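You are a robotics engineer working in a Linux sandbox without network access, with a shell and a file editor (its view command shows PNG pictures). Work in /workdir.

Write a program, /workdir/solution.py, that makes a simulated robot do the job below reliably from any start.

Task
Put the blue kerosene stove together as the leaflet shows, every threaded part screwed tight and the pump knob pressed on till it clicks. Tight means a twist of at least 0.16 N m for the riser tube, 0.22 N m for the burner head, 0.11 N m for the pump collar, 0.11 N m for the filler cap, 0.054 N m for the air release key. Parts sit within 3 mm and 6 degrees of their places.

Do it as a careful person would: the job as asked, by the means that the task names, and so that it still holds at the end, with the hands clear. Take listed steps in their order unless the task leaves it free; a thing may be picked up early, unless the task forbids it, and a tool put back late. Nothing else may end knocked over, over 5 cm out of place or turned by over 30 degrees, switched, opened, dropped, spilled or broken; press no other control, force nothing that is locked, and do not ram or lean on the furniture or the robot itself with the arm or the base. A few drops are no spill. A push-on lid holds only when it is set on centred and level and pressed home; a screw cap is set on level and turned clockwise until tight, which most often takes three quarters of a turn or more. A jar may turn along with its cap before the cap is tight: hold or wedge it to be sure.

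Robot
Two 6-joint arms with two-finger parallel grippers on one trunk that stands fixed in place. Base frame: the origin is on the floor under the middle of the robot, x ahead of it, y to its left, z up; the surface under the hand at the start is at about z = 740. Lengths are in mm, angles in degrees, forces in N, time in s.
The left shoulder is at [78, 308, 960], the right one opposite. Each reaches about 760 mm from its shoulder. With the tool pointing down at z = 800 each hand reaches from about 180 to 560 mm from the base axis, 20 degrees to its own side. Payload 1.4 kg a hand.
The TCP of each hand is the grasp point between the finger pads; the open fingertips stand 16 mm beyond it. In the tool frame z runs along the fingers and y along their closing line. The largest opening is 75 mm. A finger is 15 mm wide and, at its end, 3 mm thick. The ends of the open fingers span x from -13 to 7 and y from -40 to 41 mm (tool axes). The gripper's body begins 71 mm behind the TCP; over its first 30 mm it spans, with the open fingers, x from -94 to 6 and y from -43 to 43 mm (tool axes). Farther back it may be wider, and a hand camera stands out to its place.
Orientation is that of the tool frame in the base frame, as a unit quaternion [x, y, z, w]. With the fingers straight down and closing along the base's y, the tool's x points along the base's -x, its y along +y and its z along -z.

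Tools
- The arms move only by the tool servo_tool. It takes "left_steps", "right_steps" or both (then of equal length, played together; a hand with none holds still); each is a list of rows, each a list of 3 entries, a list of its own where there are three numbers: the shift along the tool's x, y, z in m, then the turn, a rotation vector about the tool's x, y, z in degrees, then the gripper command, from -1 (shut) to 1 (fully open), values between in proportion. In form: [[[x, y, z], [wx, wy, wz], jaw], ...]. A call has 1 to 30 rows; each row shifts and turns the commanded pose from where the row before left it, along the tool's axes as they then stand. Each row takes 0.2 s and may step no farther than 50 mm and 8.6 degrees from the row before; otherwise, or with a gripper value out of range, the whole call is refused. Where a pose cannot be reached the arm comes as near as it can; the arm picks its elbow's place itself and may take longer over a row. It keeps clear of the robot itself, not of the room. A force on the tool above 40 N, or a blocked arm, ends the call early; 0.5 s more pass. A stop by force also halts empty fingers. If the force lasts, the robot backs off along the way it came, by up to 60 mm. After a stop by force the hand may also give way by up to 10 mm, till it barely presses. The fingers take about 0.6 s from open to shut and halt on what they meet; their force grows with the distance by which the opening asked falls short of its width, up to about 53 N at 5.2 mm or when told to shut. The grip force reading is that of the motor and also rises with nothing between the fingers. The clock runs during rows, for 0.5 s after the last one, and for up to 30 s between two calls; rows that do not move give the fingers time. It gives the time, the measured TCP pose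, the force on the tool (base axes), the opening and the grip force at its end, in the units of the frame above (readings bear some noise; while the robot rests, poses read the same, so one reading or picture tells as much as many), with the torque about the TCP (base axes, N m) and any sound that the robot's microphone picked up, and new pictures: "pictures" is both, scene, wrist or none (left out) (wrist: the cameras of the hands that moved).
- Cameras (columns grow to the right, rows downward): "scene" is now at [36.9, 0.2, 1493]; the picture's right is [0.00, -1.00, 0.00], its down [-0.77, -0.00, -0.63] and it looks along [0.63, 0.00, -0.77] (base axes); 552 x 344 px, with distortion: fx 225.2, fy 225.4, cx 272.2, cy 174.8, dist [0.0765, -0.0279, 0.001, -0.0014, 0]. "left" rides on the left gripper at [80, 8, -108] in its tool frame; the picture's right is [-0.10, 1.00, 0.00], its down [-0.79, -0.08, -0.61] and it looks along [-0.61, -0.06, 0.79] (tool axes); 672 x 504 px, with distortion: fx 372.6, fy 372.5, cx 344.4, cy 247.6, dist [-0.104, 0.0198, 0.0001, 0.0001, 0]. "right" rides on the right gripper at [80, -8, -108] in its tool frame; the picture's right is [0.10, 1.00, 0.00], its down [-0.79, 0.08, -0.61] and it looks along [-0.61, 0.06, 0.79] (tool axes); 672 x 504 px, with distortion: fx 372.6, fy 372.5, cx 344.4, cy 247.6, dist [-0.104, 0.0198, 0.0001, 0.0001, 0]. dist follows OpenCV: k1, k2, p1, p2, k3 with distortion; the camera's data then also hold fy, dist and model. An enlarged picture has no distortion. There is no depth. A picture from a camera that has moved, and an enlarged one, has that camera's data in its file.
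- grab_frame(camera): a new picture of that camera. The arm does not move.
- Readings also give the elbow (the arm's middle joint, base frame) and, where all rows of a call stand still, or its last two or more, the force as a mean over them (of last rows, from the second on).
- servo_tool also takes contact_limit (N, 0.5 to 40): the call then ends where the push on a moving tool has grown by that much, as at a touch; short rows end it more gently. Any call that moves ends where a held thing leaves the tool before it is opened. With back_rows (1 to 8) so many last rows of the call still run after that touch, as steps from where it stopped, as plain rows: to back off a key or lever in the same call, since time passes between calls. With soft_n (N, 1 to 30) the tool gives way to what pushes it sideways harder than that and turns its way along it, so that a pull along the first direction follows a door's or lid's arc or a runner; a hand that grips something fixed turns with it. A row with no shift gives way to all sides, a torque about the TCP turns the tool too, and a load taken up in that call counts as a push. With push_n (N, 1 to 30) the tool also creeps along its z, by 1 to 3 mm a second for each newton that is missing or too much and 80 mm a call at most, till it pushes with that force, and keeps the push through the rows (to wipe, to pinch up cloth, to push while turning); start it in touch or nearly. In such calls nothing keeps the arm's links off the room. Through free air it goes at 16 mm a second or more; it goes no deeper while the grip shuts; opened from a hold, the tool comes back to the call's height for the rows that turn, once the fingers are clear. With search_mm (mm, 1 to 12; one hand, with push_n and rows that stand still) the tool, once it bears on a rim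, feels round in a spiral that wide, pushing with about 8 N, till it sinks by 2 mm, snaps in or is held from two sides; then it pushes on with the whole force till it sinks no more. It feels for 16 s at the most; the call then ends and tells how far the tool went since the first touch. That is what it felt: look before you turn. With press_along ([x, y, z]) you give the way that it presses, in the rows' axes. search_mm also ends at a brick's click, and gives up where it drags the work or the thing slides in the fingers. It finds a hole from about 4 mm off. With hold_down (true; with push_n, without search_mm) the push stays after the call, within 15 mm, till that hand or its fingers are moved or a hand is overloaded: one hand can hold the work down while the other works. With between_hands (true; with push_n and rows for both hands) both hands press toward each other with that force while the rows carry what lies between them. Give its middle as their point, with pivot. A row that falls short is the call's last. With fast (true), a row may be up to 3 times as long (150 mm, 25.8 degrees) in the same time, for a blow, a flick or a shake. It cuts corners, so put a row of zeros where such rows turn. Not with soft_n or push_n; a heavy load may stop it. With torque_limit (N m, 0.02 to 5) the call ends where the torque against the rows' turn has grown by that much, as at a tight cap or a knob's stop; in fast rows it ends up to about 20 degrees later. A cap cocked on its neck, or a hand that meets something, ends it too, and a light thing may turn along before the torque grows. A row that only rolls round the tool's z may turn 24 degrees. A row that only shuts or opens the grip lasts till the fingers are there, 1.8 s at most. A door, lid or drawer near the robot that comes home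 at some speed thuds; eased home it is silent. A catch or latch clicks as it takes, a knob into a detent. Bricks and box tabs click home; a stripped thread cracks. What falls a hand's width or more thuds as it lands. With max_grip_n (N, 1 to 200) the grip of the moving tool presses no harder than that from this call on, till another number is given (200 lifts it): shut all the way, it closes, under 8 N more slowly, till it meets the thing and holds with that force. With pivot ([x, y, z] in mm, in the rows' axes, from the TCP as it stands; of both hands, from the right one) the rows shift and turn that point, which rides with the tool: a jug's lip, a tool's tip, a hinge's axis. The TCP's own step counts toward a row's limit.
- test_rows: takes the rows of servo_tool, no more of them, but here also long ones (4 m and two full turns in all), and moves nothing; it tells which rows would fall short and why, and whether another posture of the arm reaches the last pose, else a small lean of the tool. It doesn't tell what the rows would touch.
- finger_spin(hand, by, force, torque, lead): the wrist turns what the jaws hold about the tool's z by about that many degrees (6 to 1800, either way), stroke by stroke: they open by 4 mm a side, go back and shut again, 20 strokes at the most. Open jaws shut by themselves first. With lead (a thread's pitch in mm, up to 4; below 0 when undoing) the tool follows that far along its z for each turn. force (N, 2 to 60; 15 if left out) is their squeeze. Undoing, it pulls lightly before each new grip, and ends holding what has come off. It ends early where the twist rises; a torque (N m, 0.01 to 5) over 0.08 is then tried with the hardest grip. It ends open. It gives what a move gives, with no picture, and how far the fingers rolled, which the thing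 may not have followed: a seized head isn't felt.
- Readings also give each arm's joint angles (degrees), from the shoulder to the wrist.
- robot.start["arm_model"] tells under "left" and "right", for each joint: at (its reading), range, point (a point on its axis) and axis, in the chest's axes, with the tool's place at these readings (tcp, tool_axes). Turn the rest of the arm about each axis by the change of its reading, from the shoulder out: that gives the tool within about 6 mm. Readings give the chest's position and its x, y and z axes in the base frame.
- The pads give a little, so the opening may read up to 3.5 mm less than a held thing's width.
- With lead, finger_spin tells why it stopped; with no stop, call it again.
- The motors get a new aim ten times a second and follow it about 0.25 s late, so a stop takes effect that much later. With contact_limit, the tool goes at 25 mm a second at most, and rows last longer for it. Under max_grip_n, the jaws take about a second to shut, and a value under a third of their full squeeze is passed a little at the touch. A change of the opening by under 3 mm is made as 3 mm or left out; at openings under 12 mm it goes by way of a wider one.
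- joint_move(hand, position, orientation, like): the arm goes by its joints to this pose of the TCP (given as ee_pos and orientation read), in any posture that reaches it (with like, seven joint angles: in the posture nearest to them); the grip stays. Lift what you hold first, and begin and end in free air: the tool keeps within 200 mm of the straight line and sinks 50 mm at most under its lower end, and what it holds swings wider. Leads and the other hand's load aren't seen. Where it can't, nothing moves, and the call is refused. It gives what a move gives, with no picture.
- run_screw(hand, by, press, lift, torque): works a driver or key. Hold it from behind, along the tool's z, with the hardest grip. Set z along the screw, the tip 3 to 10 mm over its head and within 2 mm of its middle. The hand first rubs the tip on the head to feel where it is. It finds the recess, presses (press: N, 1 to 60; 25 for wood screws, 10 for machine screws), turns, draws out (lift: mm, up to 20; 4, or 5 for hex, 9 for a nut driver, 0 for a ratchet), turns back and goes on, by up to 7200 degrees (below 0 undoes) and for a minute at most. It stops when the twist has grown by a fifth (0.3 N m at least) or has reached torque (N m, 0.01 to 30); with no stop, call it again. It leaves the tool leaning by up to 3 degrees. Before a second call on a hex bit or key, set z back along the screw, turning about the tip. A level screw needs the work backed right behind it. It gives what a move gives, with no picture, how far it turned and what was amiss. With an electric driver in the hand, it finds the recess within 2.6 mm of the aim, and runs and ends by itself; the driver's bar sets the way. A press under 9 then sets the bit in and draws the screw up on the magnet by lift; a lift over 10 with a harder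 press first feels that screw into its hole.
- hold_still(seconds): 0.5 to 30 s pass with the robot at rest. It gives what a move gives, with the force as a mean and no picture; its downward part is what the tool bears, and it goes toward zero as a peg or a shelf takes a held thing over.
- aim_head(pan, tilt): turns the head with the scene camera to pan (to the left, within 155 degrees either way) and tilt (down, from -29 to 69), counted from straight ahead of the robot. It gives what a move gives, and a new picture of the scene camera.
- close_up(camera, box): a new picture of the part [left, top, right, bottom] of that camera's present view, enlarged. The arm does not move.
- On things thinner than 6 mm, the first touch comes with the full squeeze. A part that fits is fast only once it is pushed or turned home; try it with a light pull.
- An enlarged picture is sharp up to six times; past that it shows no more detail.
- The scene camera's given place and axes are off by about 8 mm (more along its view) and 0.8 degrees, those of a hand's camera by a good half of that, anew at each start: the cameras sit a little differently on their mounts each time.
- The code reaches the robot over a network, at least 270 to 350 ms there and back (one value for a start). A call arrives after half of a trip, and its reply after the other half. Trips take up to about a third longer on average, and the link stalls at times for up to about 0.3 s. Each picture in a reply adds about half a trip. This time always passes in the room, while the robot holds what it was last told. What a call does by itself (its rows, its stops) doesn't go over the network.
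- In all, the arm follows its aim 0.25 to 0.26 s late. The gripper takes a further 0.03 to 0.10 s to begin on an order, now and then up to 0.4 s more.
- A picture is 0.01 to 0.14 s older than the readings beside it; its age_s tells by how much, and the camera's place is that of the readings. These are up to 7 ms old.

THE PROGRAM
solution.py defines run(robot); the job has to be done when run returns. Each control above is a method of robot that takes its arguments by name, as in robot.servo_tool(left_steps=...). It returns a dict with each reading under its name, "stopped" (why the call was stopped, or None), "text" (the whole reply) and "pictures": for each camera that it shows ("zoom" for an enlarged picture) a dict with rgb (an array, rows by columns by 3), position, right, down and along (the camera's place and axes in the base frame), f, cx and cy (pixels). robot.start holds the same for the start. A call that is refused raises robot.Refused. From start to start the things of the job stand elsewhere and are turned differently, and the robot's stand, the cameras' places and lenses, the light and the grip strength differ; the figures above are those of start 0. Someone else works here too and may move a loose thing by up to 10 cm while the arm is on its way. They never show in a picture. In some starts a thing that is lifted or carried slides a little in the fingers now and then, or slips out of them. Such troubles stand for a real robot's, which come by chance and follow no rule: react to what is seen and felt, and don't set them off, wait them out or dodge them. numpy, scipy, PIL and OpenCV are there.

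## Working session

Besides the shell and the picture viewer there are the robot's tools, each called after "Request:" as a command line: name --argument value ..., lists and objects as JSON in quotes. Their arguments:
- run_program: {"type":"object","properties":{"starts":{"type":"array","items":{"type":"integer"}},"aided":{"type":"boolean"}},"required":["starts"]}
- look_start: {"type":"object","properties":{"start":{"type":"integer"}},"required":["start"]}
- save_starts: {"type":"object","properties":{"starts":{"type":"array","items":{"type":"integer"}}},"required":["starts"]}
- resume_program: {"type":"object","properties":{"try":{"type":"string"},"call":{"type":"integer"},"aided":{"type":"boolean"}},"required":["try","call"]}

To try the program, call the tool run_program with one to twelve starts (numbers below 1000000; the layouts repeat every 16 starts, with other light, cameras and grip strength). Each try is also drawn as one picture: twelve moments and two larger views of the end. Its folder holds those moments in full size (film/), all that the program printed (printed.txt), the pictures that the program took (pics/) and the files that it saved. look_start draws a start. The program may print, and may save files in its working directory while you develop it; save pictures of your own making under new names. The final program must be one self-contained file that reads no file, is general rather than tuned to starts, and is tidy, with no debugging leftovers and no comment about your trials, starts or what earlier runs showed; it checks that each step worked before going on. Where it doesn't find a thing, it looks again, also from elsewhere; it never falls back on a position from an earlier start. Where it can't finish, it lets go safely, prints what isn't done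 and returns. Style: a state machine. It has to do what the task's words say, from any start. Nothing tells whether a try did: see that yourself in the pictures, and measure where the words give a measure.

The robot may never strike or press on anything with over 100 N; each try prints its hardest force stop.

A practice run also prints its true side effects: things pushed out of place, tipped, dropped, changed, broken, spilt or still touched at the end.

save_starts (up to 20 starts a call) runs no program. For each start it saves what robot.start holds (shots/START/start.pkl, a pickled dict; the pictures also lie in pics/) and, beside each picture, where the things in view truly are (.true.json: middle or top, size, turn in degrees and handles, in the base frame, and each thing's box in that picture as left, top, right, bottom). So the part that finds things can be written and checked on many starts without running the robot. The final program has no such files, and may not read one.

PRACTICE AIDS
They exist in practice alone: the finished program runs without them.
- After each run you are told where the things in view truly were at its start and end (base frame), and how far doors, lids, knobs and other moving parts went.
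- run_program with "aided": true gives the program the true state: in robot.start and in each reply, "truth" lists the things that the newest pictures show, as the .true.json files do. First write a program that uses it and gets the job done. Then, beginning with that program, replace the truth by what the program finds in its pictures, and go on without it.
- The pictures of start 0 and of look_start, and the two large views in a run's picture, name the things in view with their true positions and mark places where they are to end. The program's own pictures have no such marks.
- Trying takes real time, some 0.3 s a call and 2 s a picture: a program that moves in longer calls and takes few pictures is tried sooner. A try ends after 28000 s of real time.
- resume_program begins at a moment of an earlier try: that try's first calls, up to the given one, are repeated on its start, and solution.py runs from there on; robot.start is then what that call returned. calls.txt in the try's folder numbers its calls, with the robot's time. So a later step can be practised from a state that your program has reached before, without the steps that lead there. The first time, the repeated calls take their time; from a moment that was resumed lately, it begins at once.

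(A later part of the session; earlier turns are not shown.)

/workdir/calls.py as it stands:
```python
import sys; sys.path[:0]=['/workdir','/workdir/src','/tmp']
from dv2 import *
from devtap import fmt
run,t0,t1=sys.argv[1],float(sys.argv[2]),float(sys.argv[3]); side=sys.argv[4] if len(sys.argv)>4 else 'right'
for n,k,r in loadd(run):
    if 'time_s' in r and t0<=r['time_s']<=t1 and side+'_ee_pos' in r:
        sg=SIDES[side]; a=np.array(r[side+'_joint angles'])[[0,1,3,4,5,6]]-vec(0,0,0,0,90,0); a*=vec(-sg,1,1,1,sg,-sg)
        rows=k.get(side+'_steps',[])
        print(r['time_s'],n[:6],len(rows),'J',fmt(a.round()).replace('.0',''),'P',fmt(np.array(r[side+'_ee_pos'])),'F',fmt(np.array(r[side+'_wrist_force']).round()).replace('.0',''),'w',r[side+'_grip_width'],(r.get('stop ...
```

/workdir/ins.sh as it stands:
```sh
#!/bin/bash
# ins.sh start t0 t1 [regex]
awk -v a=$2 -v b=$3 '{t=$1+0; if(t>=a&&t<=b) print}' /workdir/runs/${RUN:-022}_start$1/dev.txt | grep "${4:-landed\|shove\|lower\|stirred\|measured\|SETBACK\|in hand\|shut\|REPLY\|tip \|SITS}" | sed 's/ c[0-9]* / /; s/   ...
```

Request:
run_program --starts '[520,521,522,523,524,525,526,527,528,529,530,531]'

```text
start 520: the program ran to its end; ended at 1520 s after 707 calls; force stops 0; side effects: none; picture: runs/026_start520/film.png
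truly, at the start (base frame, mm): stove tank middle [553.0, 38.0, 801.0], turned -85.0 degrees; priming cup middle [481.0, -222.0, 746.0], turned -82.0 degrees; inner burner cap middle [647.0, -211.0, 749.0], turned -77.0 degrees; outer burner cap middle [553.0, -233.0, 754.0], turned -101.0 degrees; stove leg middle [447.0, 422.0, 827.0], turned 165.0 degrees; stove leg middle [435.0, 374.0, 827.0], turned 165.0 degrees; stove leg middle [422.0, 325.0, 827.0], turned 165.0 degrees; pot ring middle [620.0, 336.0, 750.0], turned -72.0 degrees; pump plunger middle [395.0, 281.0, 800.0], turned -105.0 degrees; riser tube middle [407.0, -160.0, 769.0], turned -84.0 degrees; burner head middle [409.0, -226.0, 763.0], turned -79.0 degrees; pump collar middle [514.0, -306.0, 747.0], turned -63.0 degrees; pump knob middle [658.0, -344.0, 751.0], turned -116.0 degrees; filler cap middle [550.0, 473.0, 752.0], turned -99.0 degrees; air release key middle [591.0, -301.0, 751.0], turned -67.0 degrees; stove leg rack middle [426.0, 350.0, 759.0], turned -105.0 degrees
truly, at the end (base frame, mm): stove tank middle [340.0, -25.0, 801.0], turned -90.0 degrees; outer burner cap middle [339.0, 43.0, 866.0], turned 3.0 degrees; stove leg middle [340.0, 107.0, 827.0], turned 90.0 degrees; stove leg middle [395.0, 12.0, 827.0], turned -30.0 degrees; stove leg middle [285.0, 11.0, 827.0], turned -150.0 degrees; pot ring middle [340.0, 43.0, 902.0], turned 90.0 degrees; pump plunger middle [369.0, -122.0, 850.0], turned -158.0 degrees; riser tube middle [340.0, 43.0, 799.0], turned -105.0 degrees; burner head middle [340.0, 43.0, 841.0], turned -37.0 degrees; pump collar middle [369.0, -122.0, 859.0], turned -36.0 degrees; pump knob middle [369.0, -122.0, 902.0], turned -100.0 degrees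; filler cap middle [309.0, -122.0, 858.0], turned -96.0 degrees; air release key middle [309.0, -122.0, 875.0], turned 30.0 degrees; stove leg rack middle [422.0, 350.0, 759.0], turned -106.0 degrees
Setback: the fingers have missed the air release key
The stove is put together.

start 521: the program ran to its end; ended at 1459 s after 677 calls; force stops 0; side effects: none; picture: runs/026_start521/film.png
truly, at the start (base frame, mm): stove tank middle [514.0, 34.0, 801.0], turned -91.0 degrees; priming cup middle [358.0, -139.0, 746.0], turned -127.0 degrees; inner burner cap middle [528.0, -219.0, 749.0], turned -106.0 degrees; outer burner cap middle [579.0, -263.0, 754.0], turned -92.0 degrees; stove leg middle [446.0, 420.0, 827.0], turned -176.0 degrees; stove leg middle [450.0, 370.0, 827.0], turned -176.0 degrees; stove leg middle [453.0, 320.0, 827.0], turned -176.0 degrees; pot ring middle [607.0, 296.0, 750.0], turned -90.0 degrees; pump plunger middle [442.0, 269.0, 800.0], turned -86.0 degrees; riser tube middle [450.0, -163.0, 769.0], turned -98.0 degrees; burner head middle [391.0, -292.0, 763.0], turned -76.0 degrees; pump collar middle [530.0, -356.0, 747.0], turned -90.0 degrees; pump knob middle [688.0, -223.0, 751.0], turned -80.0 degrees; filler cap middle [618.0, 496.0, 752.0], turned -97.0 degrees; air release key middle [468.0, -268.0, 751.0], turned -86.0 degrees; stove leg rack middle [449.0, 345.0, 759.0], turned -86.0 degrees
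truly, at the end (base frame, mm): stove tank middle [327.0, -19.0, 801.0], turned -88.0 degrees; outer burner cap middle [325.0, 48.0, 866.0], turned 75.0 degrees; stove leg middle [323.0, 113.0, 827.0], turned 92.0 degrees; stove leg middle [382.0, 18.0, 827.0], turned -28.0 degrees; stove leg middle [270.0, 15.0, 827.0], turned -149.0 degrees; pot ring middle [325.0, 47.0, 902.0], turned -89.0 degrees; pump plunger middle [360.0, -114.0, 850.0], turned -133.0 degrees; riser tube middle [325.0, 49.0, 799.0], turned -103.0 degrees; burner head middle [325.0, 49.0, 841.0], turned -45.0 degrees; pump collar middle [359.0, -115.0, 859.0], turned -90.0 degrees; pump knob middle [360.0, -114.0, 902.0], turned -42.0 degrees; filler cap middle [299.0, -117.0, 858.0], turned 173.0 degrees; air release key middle [299.0, -117.0, 875.0], turned -148.0 degrees; stove leg rack middle [449.0, 345.0, 759.0], turned -86.0 degrees
The stove is put together.

start 522: the program ran to its end; ended at 1434 s after 653 calls; force stops 0; side effects: none; picture: runs/026_start522/film.png
truly, at the start (base frame, mm): stove tank middle [645.0, 35.0, 801.0], turned -87.0 degrees; priming cup middle [427.0, -234.0, 746.0], turned -108.0 degrees; inner burner cap middle [530.0, -185.0, 749.0], turned -73.0 degrees; outer burner cap middle [629.0, -230.0, 754.0], turned -99.0 degrees; stove leg middle [390.0, 421.0, 827.0], turned -167.0 degrees; stove leg middle [401.0, 372.0, 827.0], turned -167.0 degrees; stove leg middle [412.0, 324.0, 827.0], turned -167.0 degrees; pot ring middle [618.0, 333.0, 750.0], turned -111.0 degrees; pump plunger middle [409.0, 272.0, 800.0], turned -77.0 degrees; riser tube middle [471.0, -167.0, 769.0], turned -127.0 degrees; burner head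 middle [489.0, -317.0, 763.0], turned -97.0 degrees; pump collar middle [561.0, -267.0, 747.0], turned -66.0 degrees; pump knob middle [559.0, -349.0, 751.0], turned -54.0 degrees; filler cap middle [385.0, 504.0, 752.0], turned -72.0 degrees; air release key middle [431.0, -345.0, 751.0], turned -105.0 degrees; stove leg rack middle [404.0, 347.0, 759.0], turned -77.0 degrees
truly, at the end (base frame, mm): stove tank middle [335.0, -14.0, 801.0], turned -87.0 degrees; outer burner cap middle [332.0, 55.0, 866.0], turned -58.0 degrees; stove leg middle [327.0, 118.0, 827.0], turned 93.0 degrees; stove leg middle [389.0, 25.0, 827.0], turned -27.0 degrees; stove leg middle [278.0, 20.0, 827.0], turned -147.0 degrees; pot ring middle [331.0, 55.0, 902.0], turned -177.0 degrees; pump plunger middle [369.0, -109.0, 850.0], turned -134.0 degrees; burner head middle [331.0, 54.0, 841.0], turned -69.0 degrees; pump collar middle [369.0, -109.0, 859.0], turned -108.0 degrees; pump knob middle [369.0, -109.0, 902.0], turned 52.0 degrees; filler cap middle [309.0, -112.0, 858.0], turned -72.0 degrees; air release key middle [309.0, -112.0, 875.0], turned -148.0 degrees; stove leg rack middle [402.0, 348.0, 759.0], turned -78.0 degrees
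The stove is put together.

start 523: the program ran to its end; ended at 1523 s after 706 calls; force stops 0; side effects: none; picture: runs/026_start523/film.png
truly, at the start (base frame, mm): stove tank middle [641.0, 53.0, 801.0], turned -93.0 degrees; priming cup middle [410.0, -177.0, 746.0], turned -89.0 degrees; inner burner cap middle [531.0, -213.0, 749.0], turned -93.0 degrees; outer burner cap middle [602.0, -236.0, 754.0], turned -64.0 degrees; stove leg middle [376.0, 401.0, 827.0], turned -152.0 degrees; stove leg middle [399.0, 357.0, 827.0], turned -152.0 degrees; stove leg middle [422.0, 313.0, 827.0], turned -152.0 degrees; pot ring middle [655.0, 406.0, 750.0], turned -80.0 degrees; pump plunger middle [432.0, 262.0, 800.0], turned -62.0 degrees; riser tube middle [484.0, -144.0, 769.0], turned -63.0 degrees; burner head middle [400.0, -337.0, 763.0], turned -117.0 degrees; pump collar middle [464.0, -256.0, 747.0], turned -110.0 degrees; pump knob middle [575.0, -337.0, 751.0], turned -129.0 degrees; filler cap middle [471.0, 540.0, 752.0], turned -76.0 degrees; air release key middle [595.0, -394.0, 751.0], turned -108.0 degrees; stove leg rack middle [408.0, 334.0, 759.0], turned -62.0 degrees
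truly, at the end (base frame, mm): stove tank middle [328.0, -24.0, 801.0], turned -88.0 degrees; outer burner cap middle [326.0, 45.0, 866.0], turned -2.0 degrees; stove leg middle [323.0, 109.0, 827.0], turned 92.0 degrees; stove leg middle [382.0, 14.0, 827.0], turned -28.0 degrees; stove leg middle [271.0, 10.0, 827.0], turned -148.0 degrees; pot ring middle [325.0, 45.0, 902.0], turned -178.0 degrees; pump plunger middle [360.0, -119.0, 850.0], turned -120.0 degrees; burner head middle [325.0, 45.0, 841.0], turned -72.0 degrees; pump collar middle [360.0, -119.0, 859.0], turned -91.0 degrees; pump knob middle [360.0, -119.0, 902.0], turned 158.0 degrees; filler cap middle [300.0, -121.0, 858.0], turned -152.0 degrees; air release key middle [300.0, -121.0, 875.0], turned 32.0 degrees; stove leg rack middle [407.0, 333.0, 759.0], turned -62.0 degrees
The stove is put together.

start 524: the program ran to its end; ended at 1570 s after 736 calls; force stops 0; side effects: none; picture: runs/026_start524/film.png
truly, at the start (base frame, mm): stove tank middle [609.0, 54.0, 801.0], turned -93.0 degrees; priming cup middle [447.0, -178.0, 746.0], turned -95.0 degrees; inner burner cap middle [534.0, -149.0, 749.0], turned -57.0 degrees; outer burner cap middle [563.0, -246.0, 754.0], turned -53.0 degrees; stove leg middle [400.0, 423.0, 827.0], turned -160.0 degrees; stove leg middle [417.0, 376.0, 827.0], turned -160.0 degrees; stove leg middle [435.0, 329.0, 827.0], turned -160.0 degrees; pot ring middle [650.0, 347.0, 750.0], turned -72.0 degrees; pump plunger middle [438.0, 277.0, 800.0], turned -70.0 degrees; riser tube middle [604.0, -174.0, 769.0], turned -66.0 degrees; burner head middle [368.0, -241.0, 763.0], turned -70.0 degrees; pump collar middle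 [478.0, -298.0, 747.0], turned -75.0 degrees; pump knob middle [661.0, -190.0, 751.0], turned -116.0 degrees; filler cap middle [495.0, 520.0, 752.0], turned -58.0 degrees; air release key middle [571.0, -325.0, 751.0], turned -76.0 degrees; stove leg rack middle [424.0, 351.0, 759.0], turned -70.0 degrees
truly, at the end (base frame, mm): stove tank middle [318.0, -30.0, 801.0], turned -98.0 degrees; outer burner cap middle [327.0, 37.0, 866.0], turned 104.0 degrees; stove leg middle [336.0, 101.0, 827.0], turned 82.0 degrees; stove leg middle [379.0, -2.0, 827.0], turned -38.0 degrees; stove leg middle [268.0, 13.0, 827.0], turned -158.0 degrees; pot ring middle [328.0, 37.0, 902.0], turned -98.0 degrees; pump plunger middle [334.0, -130.0, 850.0], turned -114.0 degrees; riser tube middle [327.0, 37.0, 799.0], turned -53.0 degrees; burner head middle [327.0, 37.0, 841.0], turned -27.0 degrees; pump collar middle [334.0, -130.0, 859.0], turned -53.0 degrees; pump knob middle [334.0, -130.0, 902.0], turned -121.0 degrees; filler cap middle [274.0, -122.0, 858.0], turned -139.0 degrees; air release key middle [274.0, -122.0, 875.0], turned 37.0 degrees; stove leg rack middle [423.0, 351.0, 759.0], turned -70.0 degrees
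The stove is put together.

start 525: the program ran to its end; ended at 1431 s after 658 calls; force stops 0; side effects: none; picture: runs/026_start525/film.png
truly, at the start (base frame, mm): stove tank middle [576.0, 35.0, 801.0], turned -95.0 degrees; priming cup middle [391.0, -206.0, 746.0], turned -54.0 degrees; inner burner cap middle [541.0, -165.0, 749.0], turned -73.0 degrees; outer burner cap middle [568.0, -236.0, 754.0], turned -99.0 degrees; stove leg middle [394.0, 404.0, 827.0], turned 168.0 degrees; stove leg middle [384.0, 355.0, 827.0], turned 168.0 degrees; stove leg middle [374.0, 306.0, 827.0], turned 168.0 degrees; pot ring middle [554.0, 332.0, 750.0], turned -95.0 degrees; pump plunger middle [349.0, 260.0, 800.0], turned -102.0 degrees; riser tube middle [398.0, -139.0, 769.0], turned -89.0 degrees; burner head middle [487.0, -322.0, 763.0], turned -81.0 degrees; pump collar middle [459.0, -244.0, 747.0], turned -85.0 degrees; pump knob middle [733.0, -267.0, 751.0], turned -125.0 degrees; filler cap middle [479.0, 540.0, 752.0], turned -91.0 degrees; stove leg rack middle [377.0, 331.0, 759.0], turned -102.0 degrees
truly, at the end (base frame, mm): stove tank middle [317.0, -19.0, 801.0], turned -87.0 degrees; outer burner cap middle [314.0, 50.0, 866.0], turned -51.0 degrees; stove leg middle [311.0, 113.0, 827.0], turned 93.0 degrees; stove leg middle [371.0, 19.0, 827.0], turned -27.0 degrees; stove leg middle [259.0, 15.0, 827.0], turned -147.0 degrees; pot ring middle [313.0, 50.0, 902.0], turned -177.0 degrees; pump plunger middle [351.0, -114.0, 850.0], turned -153.0 degrees; burner head middle [314.0, 49.0, 841.0], turned -50.0 degrees; pump collar middle [350.0, -115.0, 859.0], turned -70.0 degrees; pump knob middle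 [351.0, -114.0, 902.0], turned -121.0 degrees; filler cap middle [290.0, -117.0, 858.0], turned 149.0 degrees; air release key middle [290.0, -117.0, 875.0], turned 33.0 degrees; stove leg rack middle [375.0, 331.0, 759.0], turned -102.0 degrees
The stove is put together.

start 526: the program ran to its end; ended at 1560 s after 752 calls; force stops 0; side effects: none; picture: runs/026_start526/film.png
truly, at the start (base frame, mm): stove tank middle [609.0, 47.0, 801.0], turned -91.0 degrees; priming cup middle [589.0, -238.0, 746.0], turned -96.0 degrees; inner burner cap middle [480.0, -44.0, 749.0], turned -109.0 degrees; outer burner cap middle [467.0, -149.0, 754.0], turned -81.0 degrees; stove leg middle [372.0, 363.0, 827.0], turned -176.0 degrees; stove leg middle [375.0, 313.0, 827.0], turned -176.0 degrees; stove leg middle [379.0, 263.0, 827.0], turned -176.0 degrees; pot ring middle [559.0, 374.0, 750.0], turned -75.0 degrees; pump plunger middle [367.0, 212.0, 800.0], turned -86.0 degrees; riser tube middle [409.0, -163.0, 769.0], turned -62.0 degrees; burner head middle [371.0, -296.0, 763.0], turned -112.0 degrees; pump collar middle [468.0, -333.0, 747.0], turned -58.0 degrees; pump knob middle [555.0, -346.0, 751.0], turned -90.0 degrees; filler cap middle [414.0, 431.0, 752.0], turned -96.0 degrees; air release key middle [392.0, -401.0, 751.0], turned -87.0 degrees; stove leg rack middle [374.0, 288.0, 759.0], turned -86.0 degrees
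truly, at the end (base frame, mm): stove tank middle [324.0, -20.0, 801.0], turned -87.0 degrees; outer burner cap middle [320.0, 47.0, 866.0], turned -49.0 degrees; stove leg middle [317.0, 112.0, 827.0], turned 93.0 degrees; stove leg middle [377.0, 19.0, 827.0], turned -27.0 degrees; stove leg middle [267.0, 13.0, 827.0], turned -147.0 degrees; pot ring middle [320.0, 47.0, 902.0], turned -87.0 degrees; pump plunger middle [359.0, -115.0, 850.0], turned -136.0 degrees; burner head middle [321.0, 48.0, 841.0], turned -83.0 degrees; pump collar middle [359.0, -115.0, 859.0], turned -27.0 degrees; pump knob middle [359.0, -115.0, 902.0], turned 18.0 degrees; filler cap middle [299.0, -118.0, 858.0], turned 131.0 degrees; air release key middle [299.0, -118.0, 875.0], turned 34.0 degrees; stove leg rack middle [374.0, 288.0, 759.0], turned -87.0 degrees
The stove is put together.

start 527: the program ran to its end; ended at 1620 s after 759 calls; force stops 0; side effects: none; picture: runs/026_start527/film.png
truly, at the start (base frame, mm): stove tank middle [607.0, -55.0, 801.0], turned -85.0 degrees; priming cup middle [442.0, -309.0, 746.0], turned -74.0 degrees; inner burner cap middle [504.0, -273.0, 749.0], turned -91.0 degrees; outer burner cap middle [619.0, -292.0, 754.0], turned -125.0 degrees; stove leg middle [472.0, 333.0, 827.0], turned -179.0 degrees; stove leg middle [473.0, 283.0, 827.0], turned -180.0 degrees; stove leg middle [473.0, 233.0, 827.0], turned -180.0 degrees; pot ring middle [618.0, 222.0, 750.0], turned -106.0 degrees; pump plunger middle [458.0, 183.0, 800.0], turned -89.0 degrees; riser tube middle [398.0, -132.0, 769.0], turned -94.0 degrees; burner head middle [434.0, -423.0, 763.0], turned -108.0 degrees; pump collar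 middle [534.0, -338.0, 747.0], turned -99.0 degrees; pump knob middle [794.0, -307.0, 751.0], turned -115.0 degrees; filler cap middle [373.0, 301.0, 752.0], turned -92.0 degrees; air release key middle [538.0, -413.0, 751.0], turned -111.0 degrees; stove leg rack middle [470.0, 258.0, 759.0], turned -89.0 degrees
truly, at the end (base frame, mm): stove tank middle [335.0, -19.0, 801.0], turned -87.0 degrees; outer burner cap middle [332.0, 50.0, 866.0], turned -85.0 degrees; stove leg middle [327.0, 114.0, 827.0], turned 93.0 degrees; stove leg middle [389.0, 20.0, 827.0], turned -27.0 degrees; stove leg middle [277.0, 14.0, 827.0], turned -147.0 degrees; pot ring middle [331.0, 49.0, 902.0], turned -87.0 degrees; pump plunger middle [370.0, -114.0, 850.0], turned -127.0 degrees; riser tube middle [331.0, 50.0, 799.0], turned -102.0 degrees; burner head middle [331.0, 50.0, 841.0], turned -59.0 degrees; pump collar middle [370.0, -113.0, 859.0], turned -119.0 degrees; pump knob middle [370.0, -114.0, 902.0], turned -125.0 degrees; filler cap middle [310.0, -117.0, 858.0], turned -166.0 degrees; air release key middle [310.0, -117.0, 875.0], turned -147.0 degrees; stove leg rack middle [470.0, 259.0, 759.0], turned -90.0 degrees
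Setback: the pump knob is not where it was
Setback: the pump knob is not where it was
Setback: the pump knob is not where it was
Setback: the pump knob is not where it was
Setback: the pump knob is not where it was
Setback: the pump collar has slipped in the fingers
The stove is put together.

start 528: the program ran to its end; ended at 1403 s after 649 calls; force stops 0; side effects: none; picture: runs/026_start528/film.png
truly, at the start (base frame, mm): stove tank middle [518.0, 37.0, 801.0], turned -97.0 degrees; priming cup middle [452.0, -246.0, 746.0], turned -87.0 degrees; inner burner cap middle [618.0, -169.0, 749.0], turned -102.0 degrees; outer burner cap middle [583.0, -254.0, 754.0], turned -79.0 degrees; stove leg middle [402.0, 407.0, 827.0], turned -170.0 degrees; stove leg middle [411.0, 358.0, 827.0], turned -170.0 degrees; stove leg middle [419.0, 309.0, 827.0], turned -170.0 degrees; pot ring middle [617.0, 382.0, 750.0], turned -77.0 degrees; pump plunger middle [413.0, 257.0, 800.0], turned -80.0 degrees; riser tube middle [443.0, -183.0, 769.0], turned -75.0 degrees; burner head middle [435.0, -328.0, 763.0], turned -77.0 degrees; pump collar middle [522.0, -309.0, 747.0], turned -69.0 degrees; pump knob middle [679.0, -345.0, 751.0], turned -121.0 degrees; filler cap middle [401.0, 504.0, 752.0], turned -72.0 degrees; air release key middle [548.0, -362.0, 751.0], turned -83.0 degrees; stove leg rack middle [412.0, 333.0, 759.0], turned -80.0 degrees
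truly, at the end (base frame, mm): stove tank middle [309.0, -25.0, 801.0], turned -90.0 degrees; outer burner cap middle [309.0, 44.0, 866.0], turned -30.0 degrees; stove leg middle [310.0, 108.0, 827.0], turned 90.0 degrees; stove leg middle [365.0, 11.0, 827.0], turned -30.0 degrees; stove leg middle [253.0, 12.0, 827.0], turned -150.0 degrees; pot ring middle [308.0, 44.0, 902.0], turned 89.0 degrees; pump plunger middle [338.0, -121.0, 850.0], turned -134.0 degrees; burner head middle [309.0, 44.0, 841.0], turned -47.0 degrees; pump collar middle [337.0, -122.0, 859.0], turned 18.0 degrees; pump knob middle [338.0, -121.0, 902.0], turned -76.0 degrees; filler cap middle [277.0, -121.0, 858.0], turned -147.0 degrees; air release key middle [277.0, -121.0, 875.0], turned -149.0 degrees; stove leg rack middle [410.0, 333.0, 759.0], turned -81.0 degrees
The stove is put together.

start 529: the program ran to its end; ended at 1418 s after 669 calls; force stops 1, the hardest at 40 N; side effects: none; picture: runs/026_start529/film.png
truly, at the start (base frame, mm): stove tank middle [636.0, 47.0, 801.0], turned -81.0 degrees; priming cup middle [365.0, -123.0, 746.0], turned -126.0 degrees; inner burner cap middle [431.0, -87.0, 749.0], turned -101.0 degrees; outer burner cap middle [624.0, -228.0, 754.0], turned -97.0 degrees; stove leg middle [427.0, 372.0, 827.0], turned 180.0 degrees; stove leg middle [427.0, 322.0, 827.0], turned 180.0 degrees; stove leg middle [427.0, 272.0, 827.0], turned 180.0 degrees; pot ring middle [637.0, 366.0, 750.0], turned -90.0 degrees; pump plunger middle [412.0, 222.0, 800.0], turned -90.0 degrees; riser tube middle [434.0, -144.0, 769.0], turned -106.0 degrees; burner head middle [380.0, -266.0, 763.0], turned -121.0 degrees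; pump collar middle [489.0, -199.0, 747.0], turned -122.0 degrees; filler cap middle [480.0, 526.0, 752.0], turned -79.0 degrees; air release key middle [537.0, -380.0, 751.0], turned -123.0 degrees; stove leg rack middle [424.0, 297.0, 759.0], turned -90.0 degrees
truly, at the end (base frame, mm): stove tank middle [342.0, -27.0, 801.0], turned -86.0 degrees; outer burner cap middle [337.0, 41.0, 866.0], turned -54.0 degrees; stove leg middle [333.0, 104.0, 827.0], turned 94.0 degrees; stove leg middle [394.0, 13.0, 827.0], turned -26.0 degrees; stove leg middle [285.0, 6.0, 827.0], turned -146.0 degrees; pot ring middle [338.0, 41.0, 902.0], turned -176.0 degrees; pump plunger middle [377.0, -122.0, 850.0], turned -126.0 degrees; riser tube middle [338.0, 41.0, 799.0], turned -101.0 degrees; burner head middle [338.0, 41.0, 841.0], turned -87.0 degrees; pump collar middle [378.0, -121.0, 859.0], turned -118.0 degrees; pump knob middle [377.0, -122.0, 902.0], turned -145.0 degrees; filler cap middle [318.0, -125.0, 858.0], turned -134.0 degrees; air release key middle [318.0, -125.0, 876.0], turned -89.0 degrees; stove leg rack middle [424.0, 297.0, 759.0], turned -90.0 degrees
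The stove is put together.

start 530: the program ran to its end; ended at 1700 s after 786 calls; force stops 0; side effects: none; picture: runs/026_start530/film.png
truly, at the start (base frame, mm): stove tank middle [589.0, 58.0, 801.0], turned -84.0 degrees; priming cup middle [463.0, -166.0, 746.0], turned -70.0 degrees; inner burner cap middle [527.0, -156.0, 749.0], turned -99.0 degrees; outer burner cap middle [659.0, -222.0, 754.0], turned -100.0 degrees; stove leg middle [483.0, 425.0, 827.0], turned 167.0 degrees; stove leg middle [471.0, 376.0, 827.0], turned 167.0 degrees; stove leg middle [460.0, 327.0, 827.0], turned 167.0 degrees; pot ring middle [645.0, 404.0, 750.0], turned -94.0 degrees; pump plunger middle [434.0, 282.0, 800.0], turned -103.0 degrees; riser tube middle [394.0, -123.0, 769.0], turned -96.0 degrees; burner head middle [421.0, -330.0, 763.0], turned -114.0 degrees; pump collar middle [651.0, -353.0, 747.0], turned -116.0 degrees; pump knob middle [555.0, -326.0, 751.0], turned -105.0 degrees; filler cap middle [396.0, 496.0, 752.0], turned -82.0 degrees; air release key middle [523.0, -423.0, 751.0], turned -60.0 degrees; stove leg rack middle [463.0, 352.0, 759.0], turned -103.0 degrees
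truly, at the end (base frame, mm): stove tank middle [316.0, -21.0, 801.0], turned -91.0 degrees; outer burner cap middle [318.0, 48.0, 866.0], turned -54.0 degrees; stove leg middle [320.0, 112.0, 827.0], turned 89.0 degrees; stove leg middle [372.0, 15.0, 827.0], turned -31.0 degrees; stove leg middle [263.0, 18.0, 827.0], turned -151.0 degrees; pot ring middle [317.0, 48.0, 902.0], turned 179.0 degrees; pump plunger middle [344.0, -117.0, 850.0], turned -169.0 degrees; burner head middle [318.0, 48.0, 841.0], turned -63.0 degrees; pump collar middle [343.0, -118.0, 859.0], turned -87.0 degrees; pump knob middle [344.0, -117.0, 902.0], turned -77.0 degrees; filler cap middle [283.0, -116.0, 858.0], turned 157.0 degrees; air release key middle [283.0, -116.0, 875.0], turned 28.0 degrees; stove leg rack middle [463.0, 352.0, 759.0], turned -103.0 degrees
The stove is put together.

start 531: the program ran to its end; ended at 1641 s after 689 calls; force stops 0; side effects: none; picture: runs/026_start531/film.png
truly, at the start (base frame, mm): stove tank middle [540.0, 37.0, 801.0], turned -92.0 degrees; priming cup middle [486.0, -247.0, 746.0], turned -85.0 degrees; inner burner cap middle [492.0, -185.0, 749.0], turned -72.0 degrees; outer burner cap middle [612.0, -199.0, 754.0], turned -90.0 degrees; stove leg middle [515.0, 400.0, 827.0], turned 154.0 degrees; stove leg middle [493.0, 356.0, 827.0], turned 154.0 degrees; stove leg middle [471.0, 311.0, 827.0], turned 154.0 degrees; pot ring middle [665.0, 354.0, 750.0], turned -76.0 degrees; pump plunger middle [436.0, 272.0, 800.0], turned -116.0 degrees; riser tube middle [421.0, -170.0, 769.0], turned -75.0 degrees; burner head middle [407.0, -235.0, 763.0], turned -109.0 degrees; pump collar middle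 [483.0, -321.0, 747.0], turned -63.0 degrees; pump knob middle [587.0, -301.0, 751.0], turned -83.0 degrees; filler cap middle [424.0, 492.0, 752.0], turned -105.0 degrees; air release key middle [403.0, -371.0, 751.0], turned -54.0 degrees; stove leg rack middle [480.0, 334.0, 759.0], turned -116.0 degrees
truly, at the end (base frame, mm): stove tank middle [339.0, -27.0, 801.0], turned -86.0 degrees; outer burner cap middle [334.0, 41.0, 866.0], turned -77.0 degrees; stove leg middle [331.0, 105.0, 827.0], turned 94.0 degrees; stove leg middle [391.0, 13.0, 827.0], turned -26.0 degrees; stove leg middle [281.0, 6.0, 827.0], turned -146.0 degrees; pot ring middle [334.0, 42.0, 902.0], turned -177.0 degrees; pump plunger middle [374.0, -121.0, 850.0], turned -174.0 degrees; riser tube middle [334.0, 41.0, 799.0], turned -161.0 degrees; burner head middle [334.0, 41.0, 841.0], turned -61.0 degrees; pump collar middle [373.0, -122.0, 859.0], turned -47.0 degrees; pump knob middle [374.0, -121.0, 902.0], turned -156.0 degrees; filler cap middle [314.0, -125.0, 858.0], turned 136.0 degrees; air release key middle [314.0, -125.0, 875.0], turned 34.0 degrees; stove leg rack middle [487.0, 331.0, 759.0], turned -116.0 degrees
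Setback: the leg has slipped in the fingers
Setback: the leg has slipped in the fingers
Setback: the leg is not where it seemed to be
Setback: the leg is not where it seemed to be
The stove is put together.
```

```bash
cd /workdir; ls runs/026_start529; wc -l runs/026_start529/calls.txt; grep -n -i "stop\|force" runs/026_start529/calls.txt | head; sed -n '500,560p' runs/026_start529/calls.txt | cut -c1-220
```

```text
calls.txt
film
film.png
pics
printed.txt
solution.py
669 runs/026_start529/calls.txt
500 1042.2 s servo_tool
501 1044.2 s servo_tool
502 1045.8 s servo_tool
503 1047.0 s servo_tool
504 1048.8 s servo_tool
505 1050.6 s servo_tool
506 1052.4 s servo_tool
507 1054.2 s servo_tool
508 1056.5 s servo_tool
509 1058.8 s servo_tool
510 1060.7 s servo_tool
511 1066.0 s servo_tool
512 1073.6 s servo_tool
513 1075.6 s servo_tool
514 1077.5 s servo_tool
515 1085.3 s servo_tool
516 1087.3 s servo_tool
517 1089.3 s servo_tool
518 1097.1 s servo_tool
519 1099.1 s servo_tool
520 1101.1 s servo_tool
521 1108.7 s servo_tool
522 1110.7 s servo_tool
523 1112.7 s servo_tool
524 1119.8 s servo_tool
525 1120.8 s joint_move
526 1122.8 s servo_tool
527 1124.8 s servo_tool
528 1130.2 s servo_tool
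529 1137.8 s servo_tool
530 1139.4 s servo_tool
531 1141.4 s servo_tool
532 1142.8 s servo_tool
533 1143.1 s grab_frame
534 1143.5 s close_up
535 1148.9 s servo_tool
536 1151.9 s servo_tool
537 1152.2 s grab_frame
538 1154.1 s servo_tool
539 1156.1 s servo_tool
540 1157.3 s servo_tool
541 1158.7 s servo_tool
542 1160.7 s servo_tool
543 1165.4 s servo_tool
544 1165.7 s grab_frame
545 1166.1 s close_up
546 1168.6 s servo_tool
547 1170.6 s servo_tool
548 1172.6 s servo_tool
549 1174.2 s servo_tool
550 1175.3 s servo_tool
551 1177.1 s servo_tool
552 1178.9 s servo_tool
553 1180.7 s servo_tool
554 1182.5 s servo_tool
555 1184.3 s servo_tool
556 1186.5 s servo_tool
557 1188.7 s servo_tool
558 1192.1 s servo_tool
559 1194.5 s servo_tool
560 1196.7 s servo_tool
```

View /workdir/runs/026_start529/film.png

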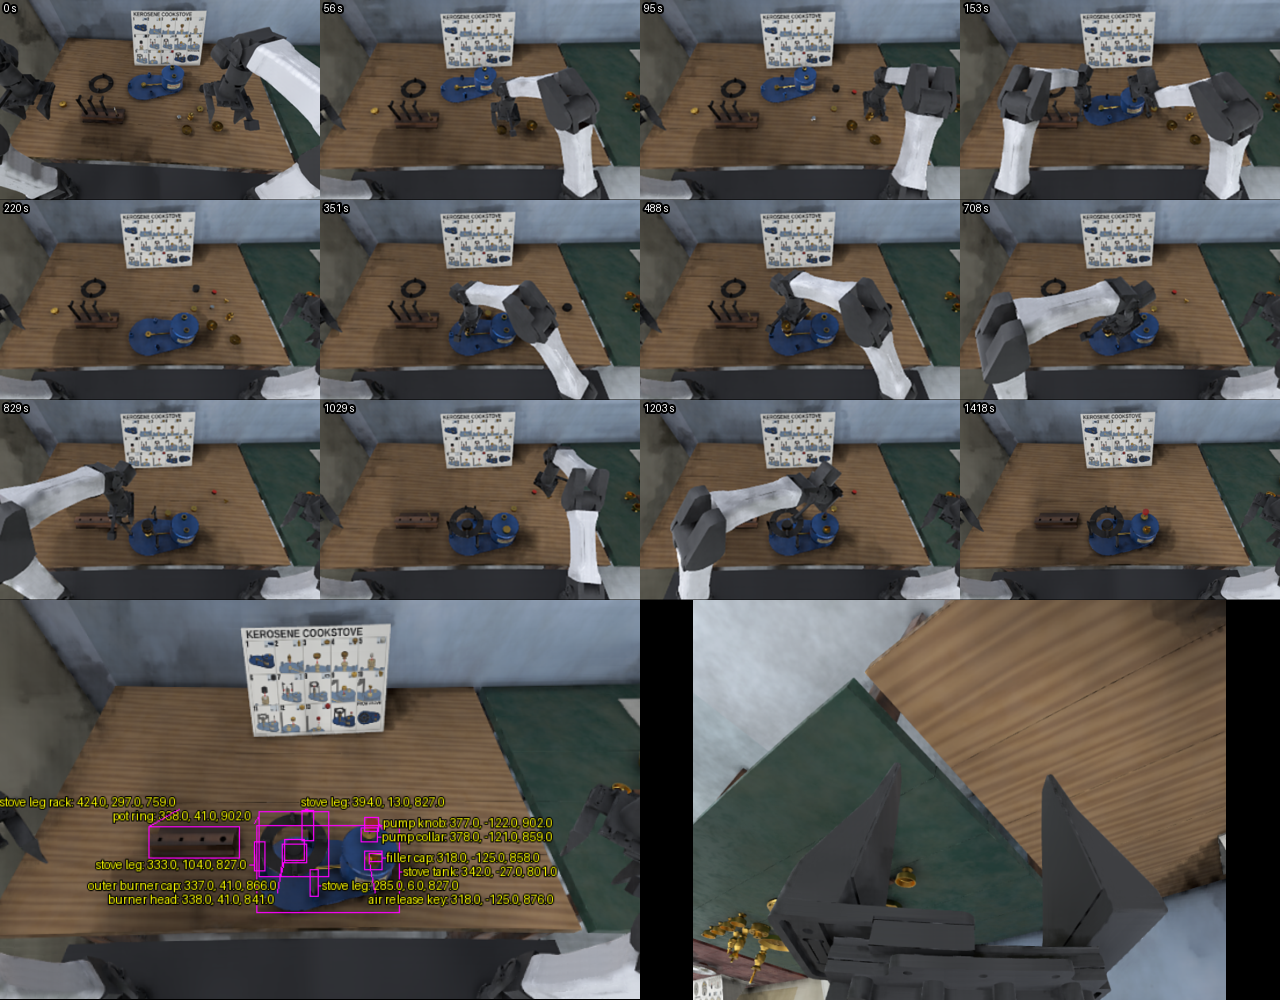

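```bash
cd /workdir; RUN=025 W=150 ./ins.sh 509 1085 1200 "stroke\|REPLY\|wobbled\|upright\|SITS\|STATE"; python3 calls.py 025_start509 1140 1185 right | cut -c1-200; for s in 508 510 511 512 513 514 515 516 517 518 519; do grep -A200 "===== air rel" runs/025_start$s/dev.txt | grep "stroke" | grep -B0 "T \[16[0-9.]* -[23]" | tail -2 | sed 's/ c[0-9]* p[0-9]* / /; s/lag \[[^]]*\]//' | cut -c1-130; done
```

```text
1086s p98 REPLY servo_tool {'stopped': 'stopped in row 7 (right hand): the held thing left the tool; the commanded pose is now the measured one', 'sto
1087s p98 stroke 72 h -0.7 tw 0.06 lag [0. 0. 0.] [-1 -2.3 -.99] .54 4.7 (T [165.3 -29.4] 127 149 59 0)
1092s p98 stroke 86 h -0.8 tw 0.22 lag [0. 0. 0.] [-1.7 -1.9 -2.5] .89 13.9 (T [165.3 -29.4] 127 149 47 0)
1092s p98 STATE release
1097s p98 STATE check
1097s p100 SITS air release key 2 [-.11 .07 4.3 .60 -.98 1.4] 1 43 (T [165.3 -29.4] 127 149 47 0)
1108s p104 SITS air release key 6 [-.03 .18 3.8 .20 -.36 1.6] .99 85 (T [165.3 -29.4] 127 149 47 0)
1108s p104 STATE take_again
1117s p105 STATE screw
1122s p105 stroke 96 h 0 tw 0.23 lag [0. 0. 0.] [.86 .29 .32] .28 4.3 (T [165.3 -29.4] 127 149 47 0)
1130s p105 stroke 158 h -0 tw 0.20 lag [-0.3 0. -0.2] [-.72 -.70 -1.6] .11 4.7 (T [165.3 -29.4] 127 149 -15 0)
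1132s p105 stroke 220 h -0.2 tw 0.20 lag [0.2 0. 0.8] [1.2 .19 -1.3] .44 4.7 (T [165.3 -29.4] 127 149 -77 0)
1134s p105 stroke 276 h -0.4 tw 0.20 lag [0.2 0. 0.8] [1.2 -1 -1.4] .59 4.7 (T [165.3 -29.4] 127 149 -133 0)
1142s p105 stroke 338 h -0.5 tw 0.21 lag [0.2 0. 0.8] [-.85 -.11 -1.2] .06 4.7 (T [165.3 -29.4] 126 149 165 0)
1144s p105 stroke 400 h -0.7 tw 0.22 lag [0.4 0. 1.2] [1.2 .42 -.83] .49 4.7 (T [165.3 -29.4] 126 148 103 0)
1146s p105 stroke 456 h -0.9 tw 0.20 lag [0.4 0. 1.2] [1.3 -.93 -.91] .53 4.7 (T [165.3 -29.4] 126 148 47 0)
1154s p105 stroke 518 h -1 tw 0.22 lag [0.4 0. 1.2] [-.91 -.57 -1.5] .15 4.3 (T [165.3 -29.4] 126 148 -15 0)
1156s p105 stroke 580 h -1.2 tw 0.20 lag [0.9 0. 1.5] [.94 -.09 -1.4] .27 4.3 (T [165.3 -29.4] 126 148 -77 0)
1158s p105 stroke 636 h -1.4 tw 0.23 lag [0.9 0. 1.5] [.99 -.85 -1.4] .42 4.3 (T [165.3 -29.4] 126 148 -133 0)
1165s p105 stroke 698 h -1.5 tw 0.17 lag [0.9 0. 1.5] [-.73 -.47 -1.0] .14 4.3 (T [165.3 -29.4] 125 148 165 0)
1167s p105 stroke 760 h -1.7 tw 0.23 lag [1.3 0. 1.2] [.63 .26 -.83] .29 4.3 (T [165.3 -29.4] 125 147 103 0)
1170s p105 stroke 816 h -1.9 tw 0.25 lag [1.3 0. 1.2] [.89 -.49 -.83] .16 4.3 (T [165.3 -29.4] 125 147 47 0)
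1177s p105 stroke 878 h -2 tw 0.23 lag [1.3 0. 1.2] [-.59 .05 -1.8] .24 4.3 (T [165.3 -29.4] 125 147 -15 0)
1179s p105 stroke 940 h -2.2 tw 0.24 lag [1.4 0. 1. ] [1.6 .37 -1.5] .40 4.3 (T [165.3 -29.4] 125 147 -77 0)
1181s p105 stroke 996 h -2.4 tw 0.21 lag [1.4 0. 1. ] [1.5 -1.3 -1.5] .37 4.3 (T [165.3 -29.4] 125 147 -133 0)
1190s p105 stroke 1058 h -2.5 tw 0.22 lag [1.4 0. 1. ] [-.73 -.71 -3.7] .28 4.3 (T [165.3 -29.4] 124 147 165 0)
1192s p105 stroke 1120 h -2.7 tw 0.45 lag [1.9 0. 1.7] [1.8 .95 -3.4] .29 9 (T [165.3 -29.4] 124 146 121 0)
1192s p105 STATE release
1197s p105 STATE check
1197s p107 SITS air release key 2 [-.34 .62 .25 2.4 -4.3 6.6] .97 32 (T [165.3 -29.4] 124 146 121 0)
1197s p107 STATE tick_off
1197s p107 STATE fetch
1141.9 servo_ 22 J [43 15 106 59 -1 -30] P [289.1 -122.0 898.9] F [-5 -5 1] w 4.7   step 59 248
1143.9 servo_ 6 J [35 17 104 60 -1 24] P [292.3 -119.5 898.1] F [4 4 1] w 4.7   step 18 62
1146.0 servo_ 6 J [29 10 112 58 -0 75] P [295.1 -120.6 897.2] F [5 4 4] w 4.7   step 16 57
1153.7 servo_ 22 J [43 15 106 59 -1 -30] P [289.1 -122.5 898.6] F [-4 -4 0] w 4.3   step 59 248
1155.7 servo_ 6 J [35 17 104 60 -1 24] P [292.0 -119.9 897.5] F [6 4 2] w 4.3   step 18 62
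1157.7 servo_ 6 J [29 11 112 58 -0 75] P [294.9 -120.6 896.6] F [5 3 1] w 4.3   step 16 57
1165.4 servo_ 22 J [43 15 106 59 -1 -30] P [289.3 -122.3 899.1] F [-5 -4 -1] w 4.3   step 58 248
1167.4 servo_ 6 J [35 16 104 60 -0 24] P [291.7 -119.6 898.1] F [6 4 4] w 4.3   step 18 62
1169.5 servo_ 6 J [29 10 113 58 -0 75] P [294.7 -120.4 897.2] F [4 4 3] w 4.3   step 16 57
1177.3 servo_ 22 J [43 15 106 59 -1 -30] P [289.4 -121.9 898.3] F [-5 -5 0] w 4.3   step 57 248
1179.3 servo_ 6 J [35 17 104 59 -1 24] P [292.6 -119.5 897.5] F [4 3 4] w 4.3   step 18 62
1181.4 servo_ 6 J [29 10 113 57 -0 75] P [295.2 -121.2 896.6] F [6 3 2] w 4.3   step 16 57
1328s  stroke 1052 h -1.7 tw 0.15  [-.69 .32 -1.1] .76 4.3 (T [165.5 -30.8] 124.0 147.0 165.0 0)
1330s  stroke 1114 h -1.9 tw 0.58  [2.6 .11 -.72] .89 12.2 (T [165.5 -30.8] 124.0 146.0 135.0 0)
1496s  stroke 1037 h -2.3 tw 0.14  [-1.8 -.09 -2.5] .55 4.4 (T [165.9 -30.1] 124.0 147.0 162.0 0)
1499s  stroke 1099 h -2.4 tw 0.40  [1.2 .30 -1.7] .60 8.1 (T [165.9 -30.1] 124.0 146.0 118.0 0)
1227s  stroke 1037 h -2.8 tw 0.16  [-.80 -.40 -3.5] 1.1 4.7 (T [164.4 -30.8] 124.0 147.0 -15.0 0)
1230s  stroke 1099 h -3.0 tw 0.41  [1.8 -.26 -2.4] 1.2 8.1 (T [165.4 -30.8] 124.0 146.0 -59.0 0)
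1552s  stroke 1037 h 0.1 tw 0.18  [-1.9 .48 .09] .22 4.5 (T [164.3 -32.0] 124.0 147.0 -16.0 0)
1555s  stroke 1099 h -0.0 tw 0.42  [1.7 .46 .25] 1.00 8.0 (T [164.3 -32.0] 124.0 146.0 -60.0 0)
1319s  stroke 1037 h -2.4 tw 0.15  [-2.3 .37 -3.3] .43 4.6 (T [164.3 -31.8] 124.0 147.0 -17.0 0)
1322s  stroke 1099 h -2.6 tw 0.41  [.86 .65 -1.8] .34 7.9 (T [164.3 -31.8] 124.0 146.0 -60.0 0)
1127s  stroke 1037 h -1.1 tw 0.24  [-1.3 -.34 -.82] .48 4.4 (T [164.8 -30.3] 124.0 147.0 165.0 0)
1129s  stroke 1099 h -1.3 tw 0.56  [2.0 .31 -.77] 1.0 7.8 (T [164.8 -30.3] 124.0 146.0 120.0 0)
1106s  stroke 1037 h -1.6 tw 0.27  [-1.6 .55 -.87] .64 4.5 (T [164.3 -31.8] 124.0 147.0 164.0 0)
1109s  stroke 1099 h -1.8 tw 0.49  [2.7 .98 .66] .74 8.0 (T [164.3 -31.8] 124.0 146.0 119.0 0)
1306s  stroke 1037 h -0.9 tw 0.37  [-.95 .12 -.78] .37 4.6 (T [164.9 -31.3] 124.0 147.0 165.0 0)
1308s  stroke 1099 h -1.0 tw 0.61  [2.8 .03 -.56] 1.00 8.4 (T [164.9 -31.3] 124.0 146.0 120.0 0)
1433s  stroke 1037 h -0.7 tw 0.17  [-.79 .99 -.34] .32 4.5 (T [164.2 -30.9] 124.0 147.0 135.0 0)
1436s  stroke 1099 h -0.8 tw 0.46  [1.7 .01 .36] .78 8.0 (T [164.2 -30.9] 124.0 146.0 90.0 0)
1158s  stroke 1037 h 1.5 tw 0.34  [.54 .28 1.1] .64 4.5 (T [165.3 -30.0] 124.0 147.0 -17.0 0)
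1160s  stroke 1099 h 1.3 tw 0.57  [4.1 .91 1.7] 1.1 8.1 (T [165.3 -30.0] 124.0 146.0 -61.0 0)
1144s  stroke 1037 h -1.9 tw 0.22  [-1.3 -.41 -1.8] .36 4.3 (T [164.8 -31.1] 124.0 147.0 164.0 0)
1147s  stroke 1099 h -2.1 tw 0.47  [1.8 .70 -.06] .76 8.2 (T [164.8 -31.1] 124.0 146.0 120.0 0)
```

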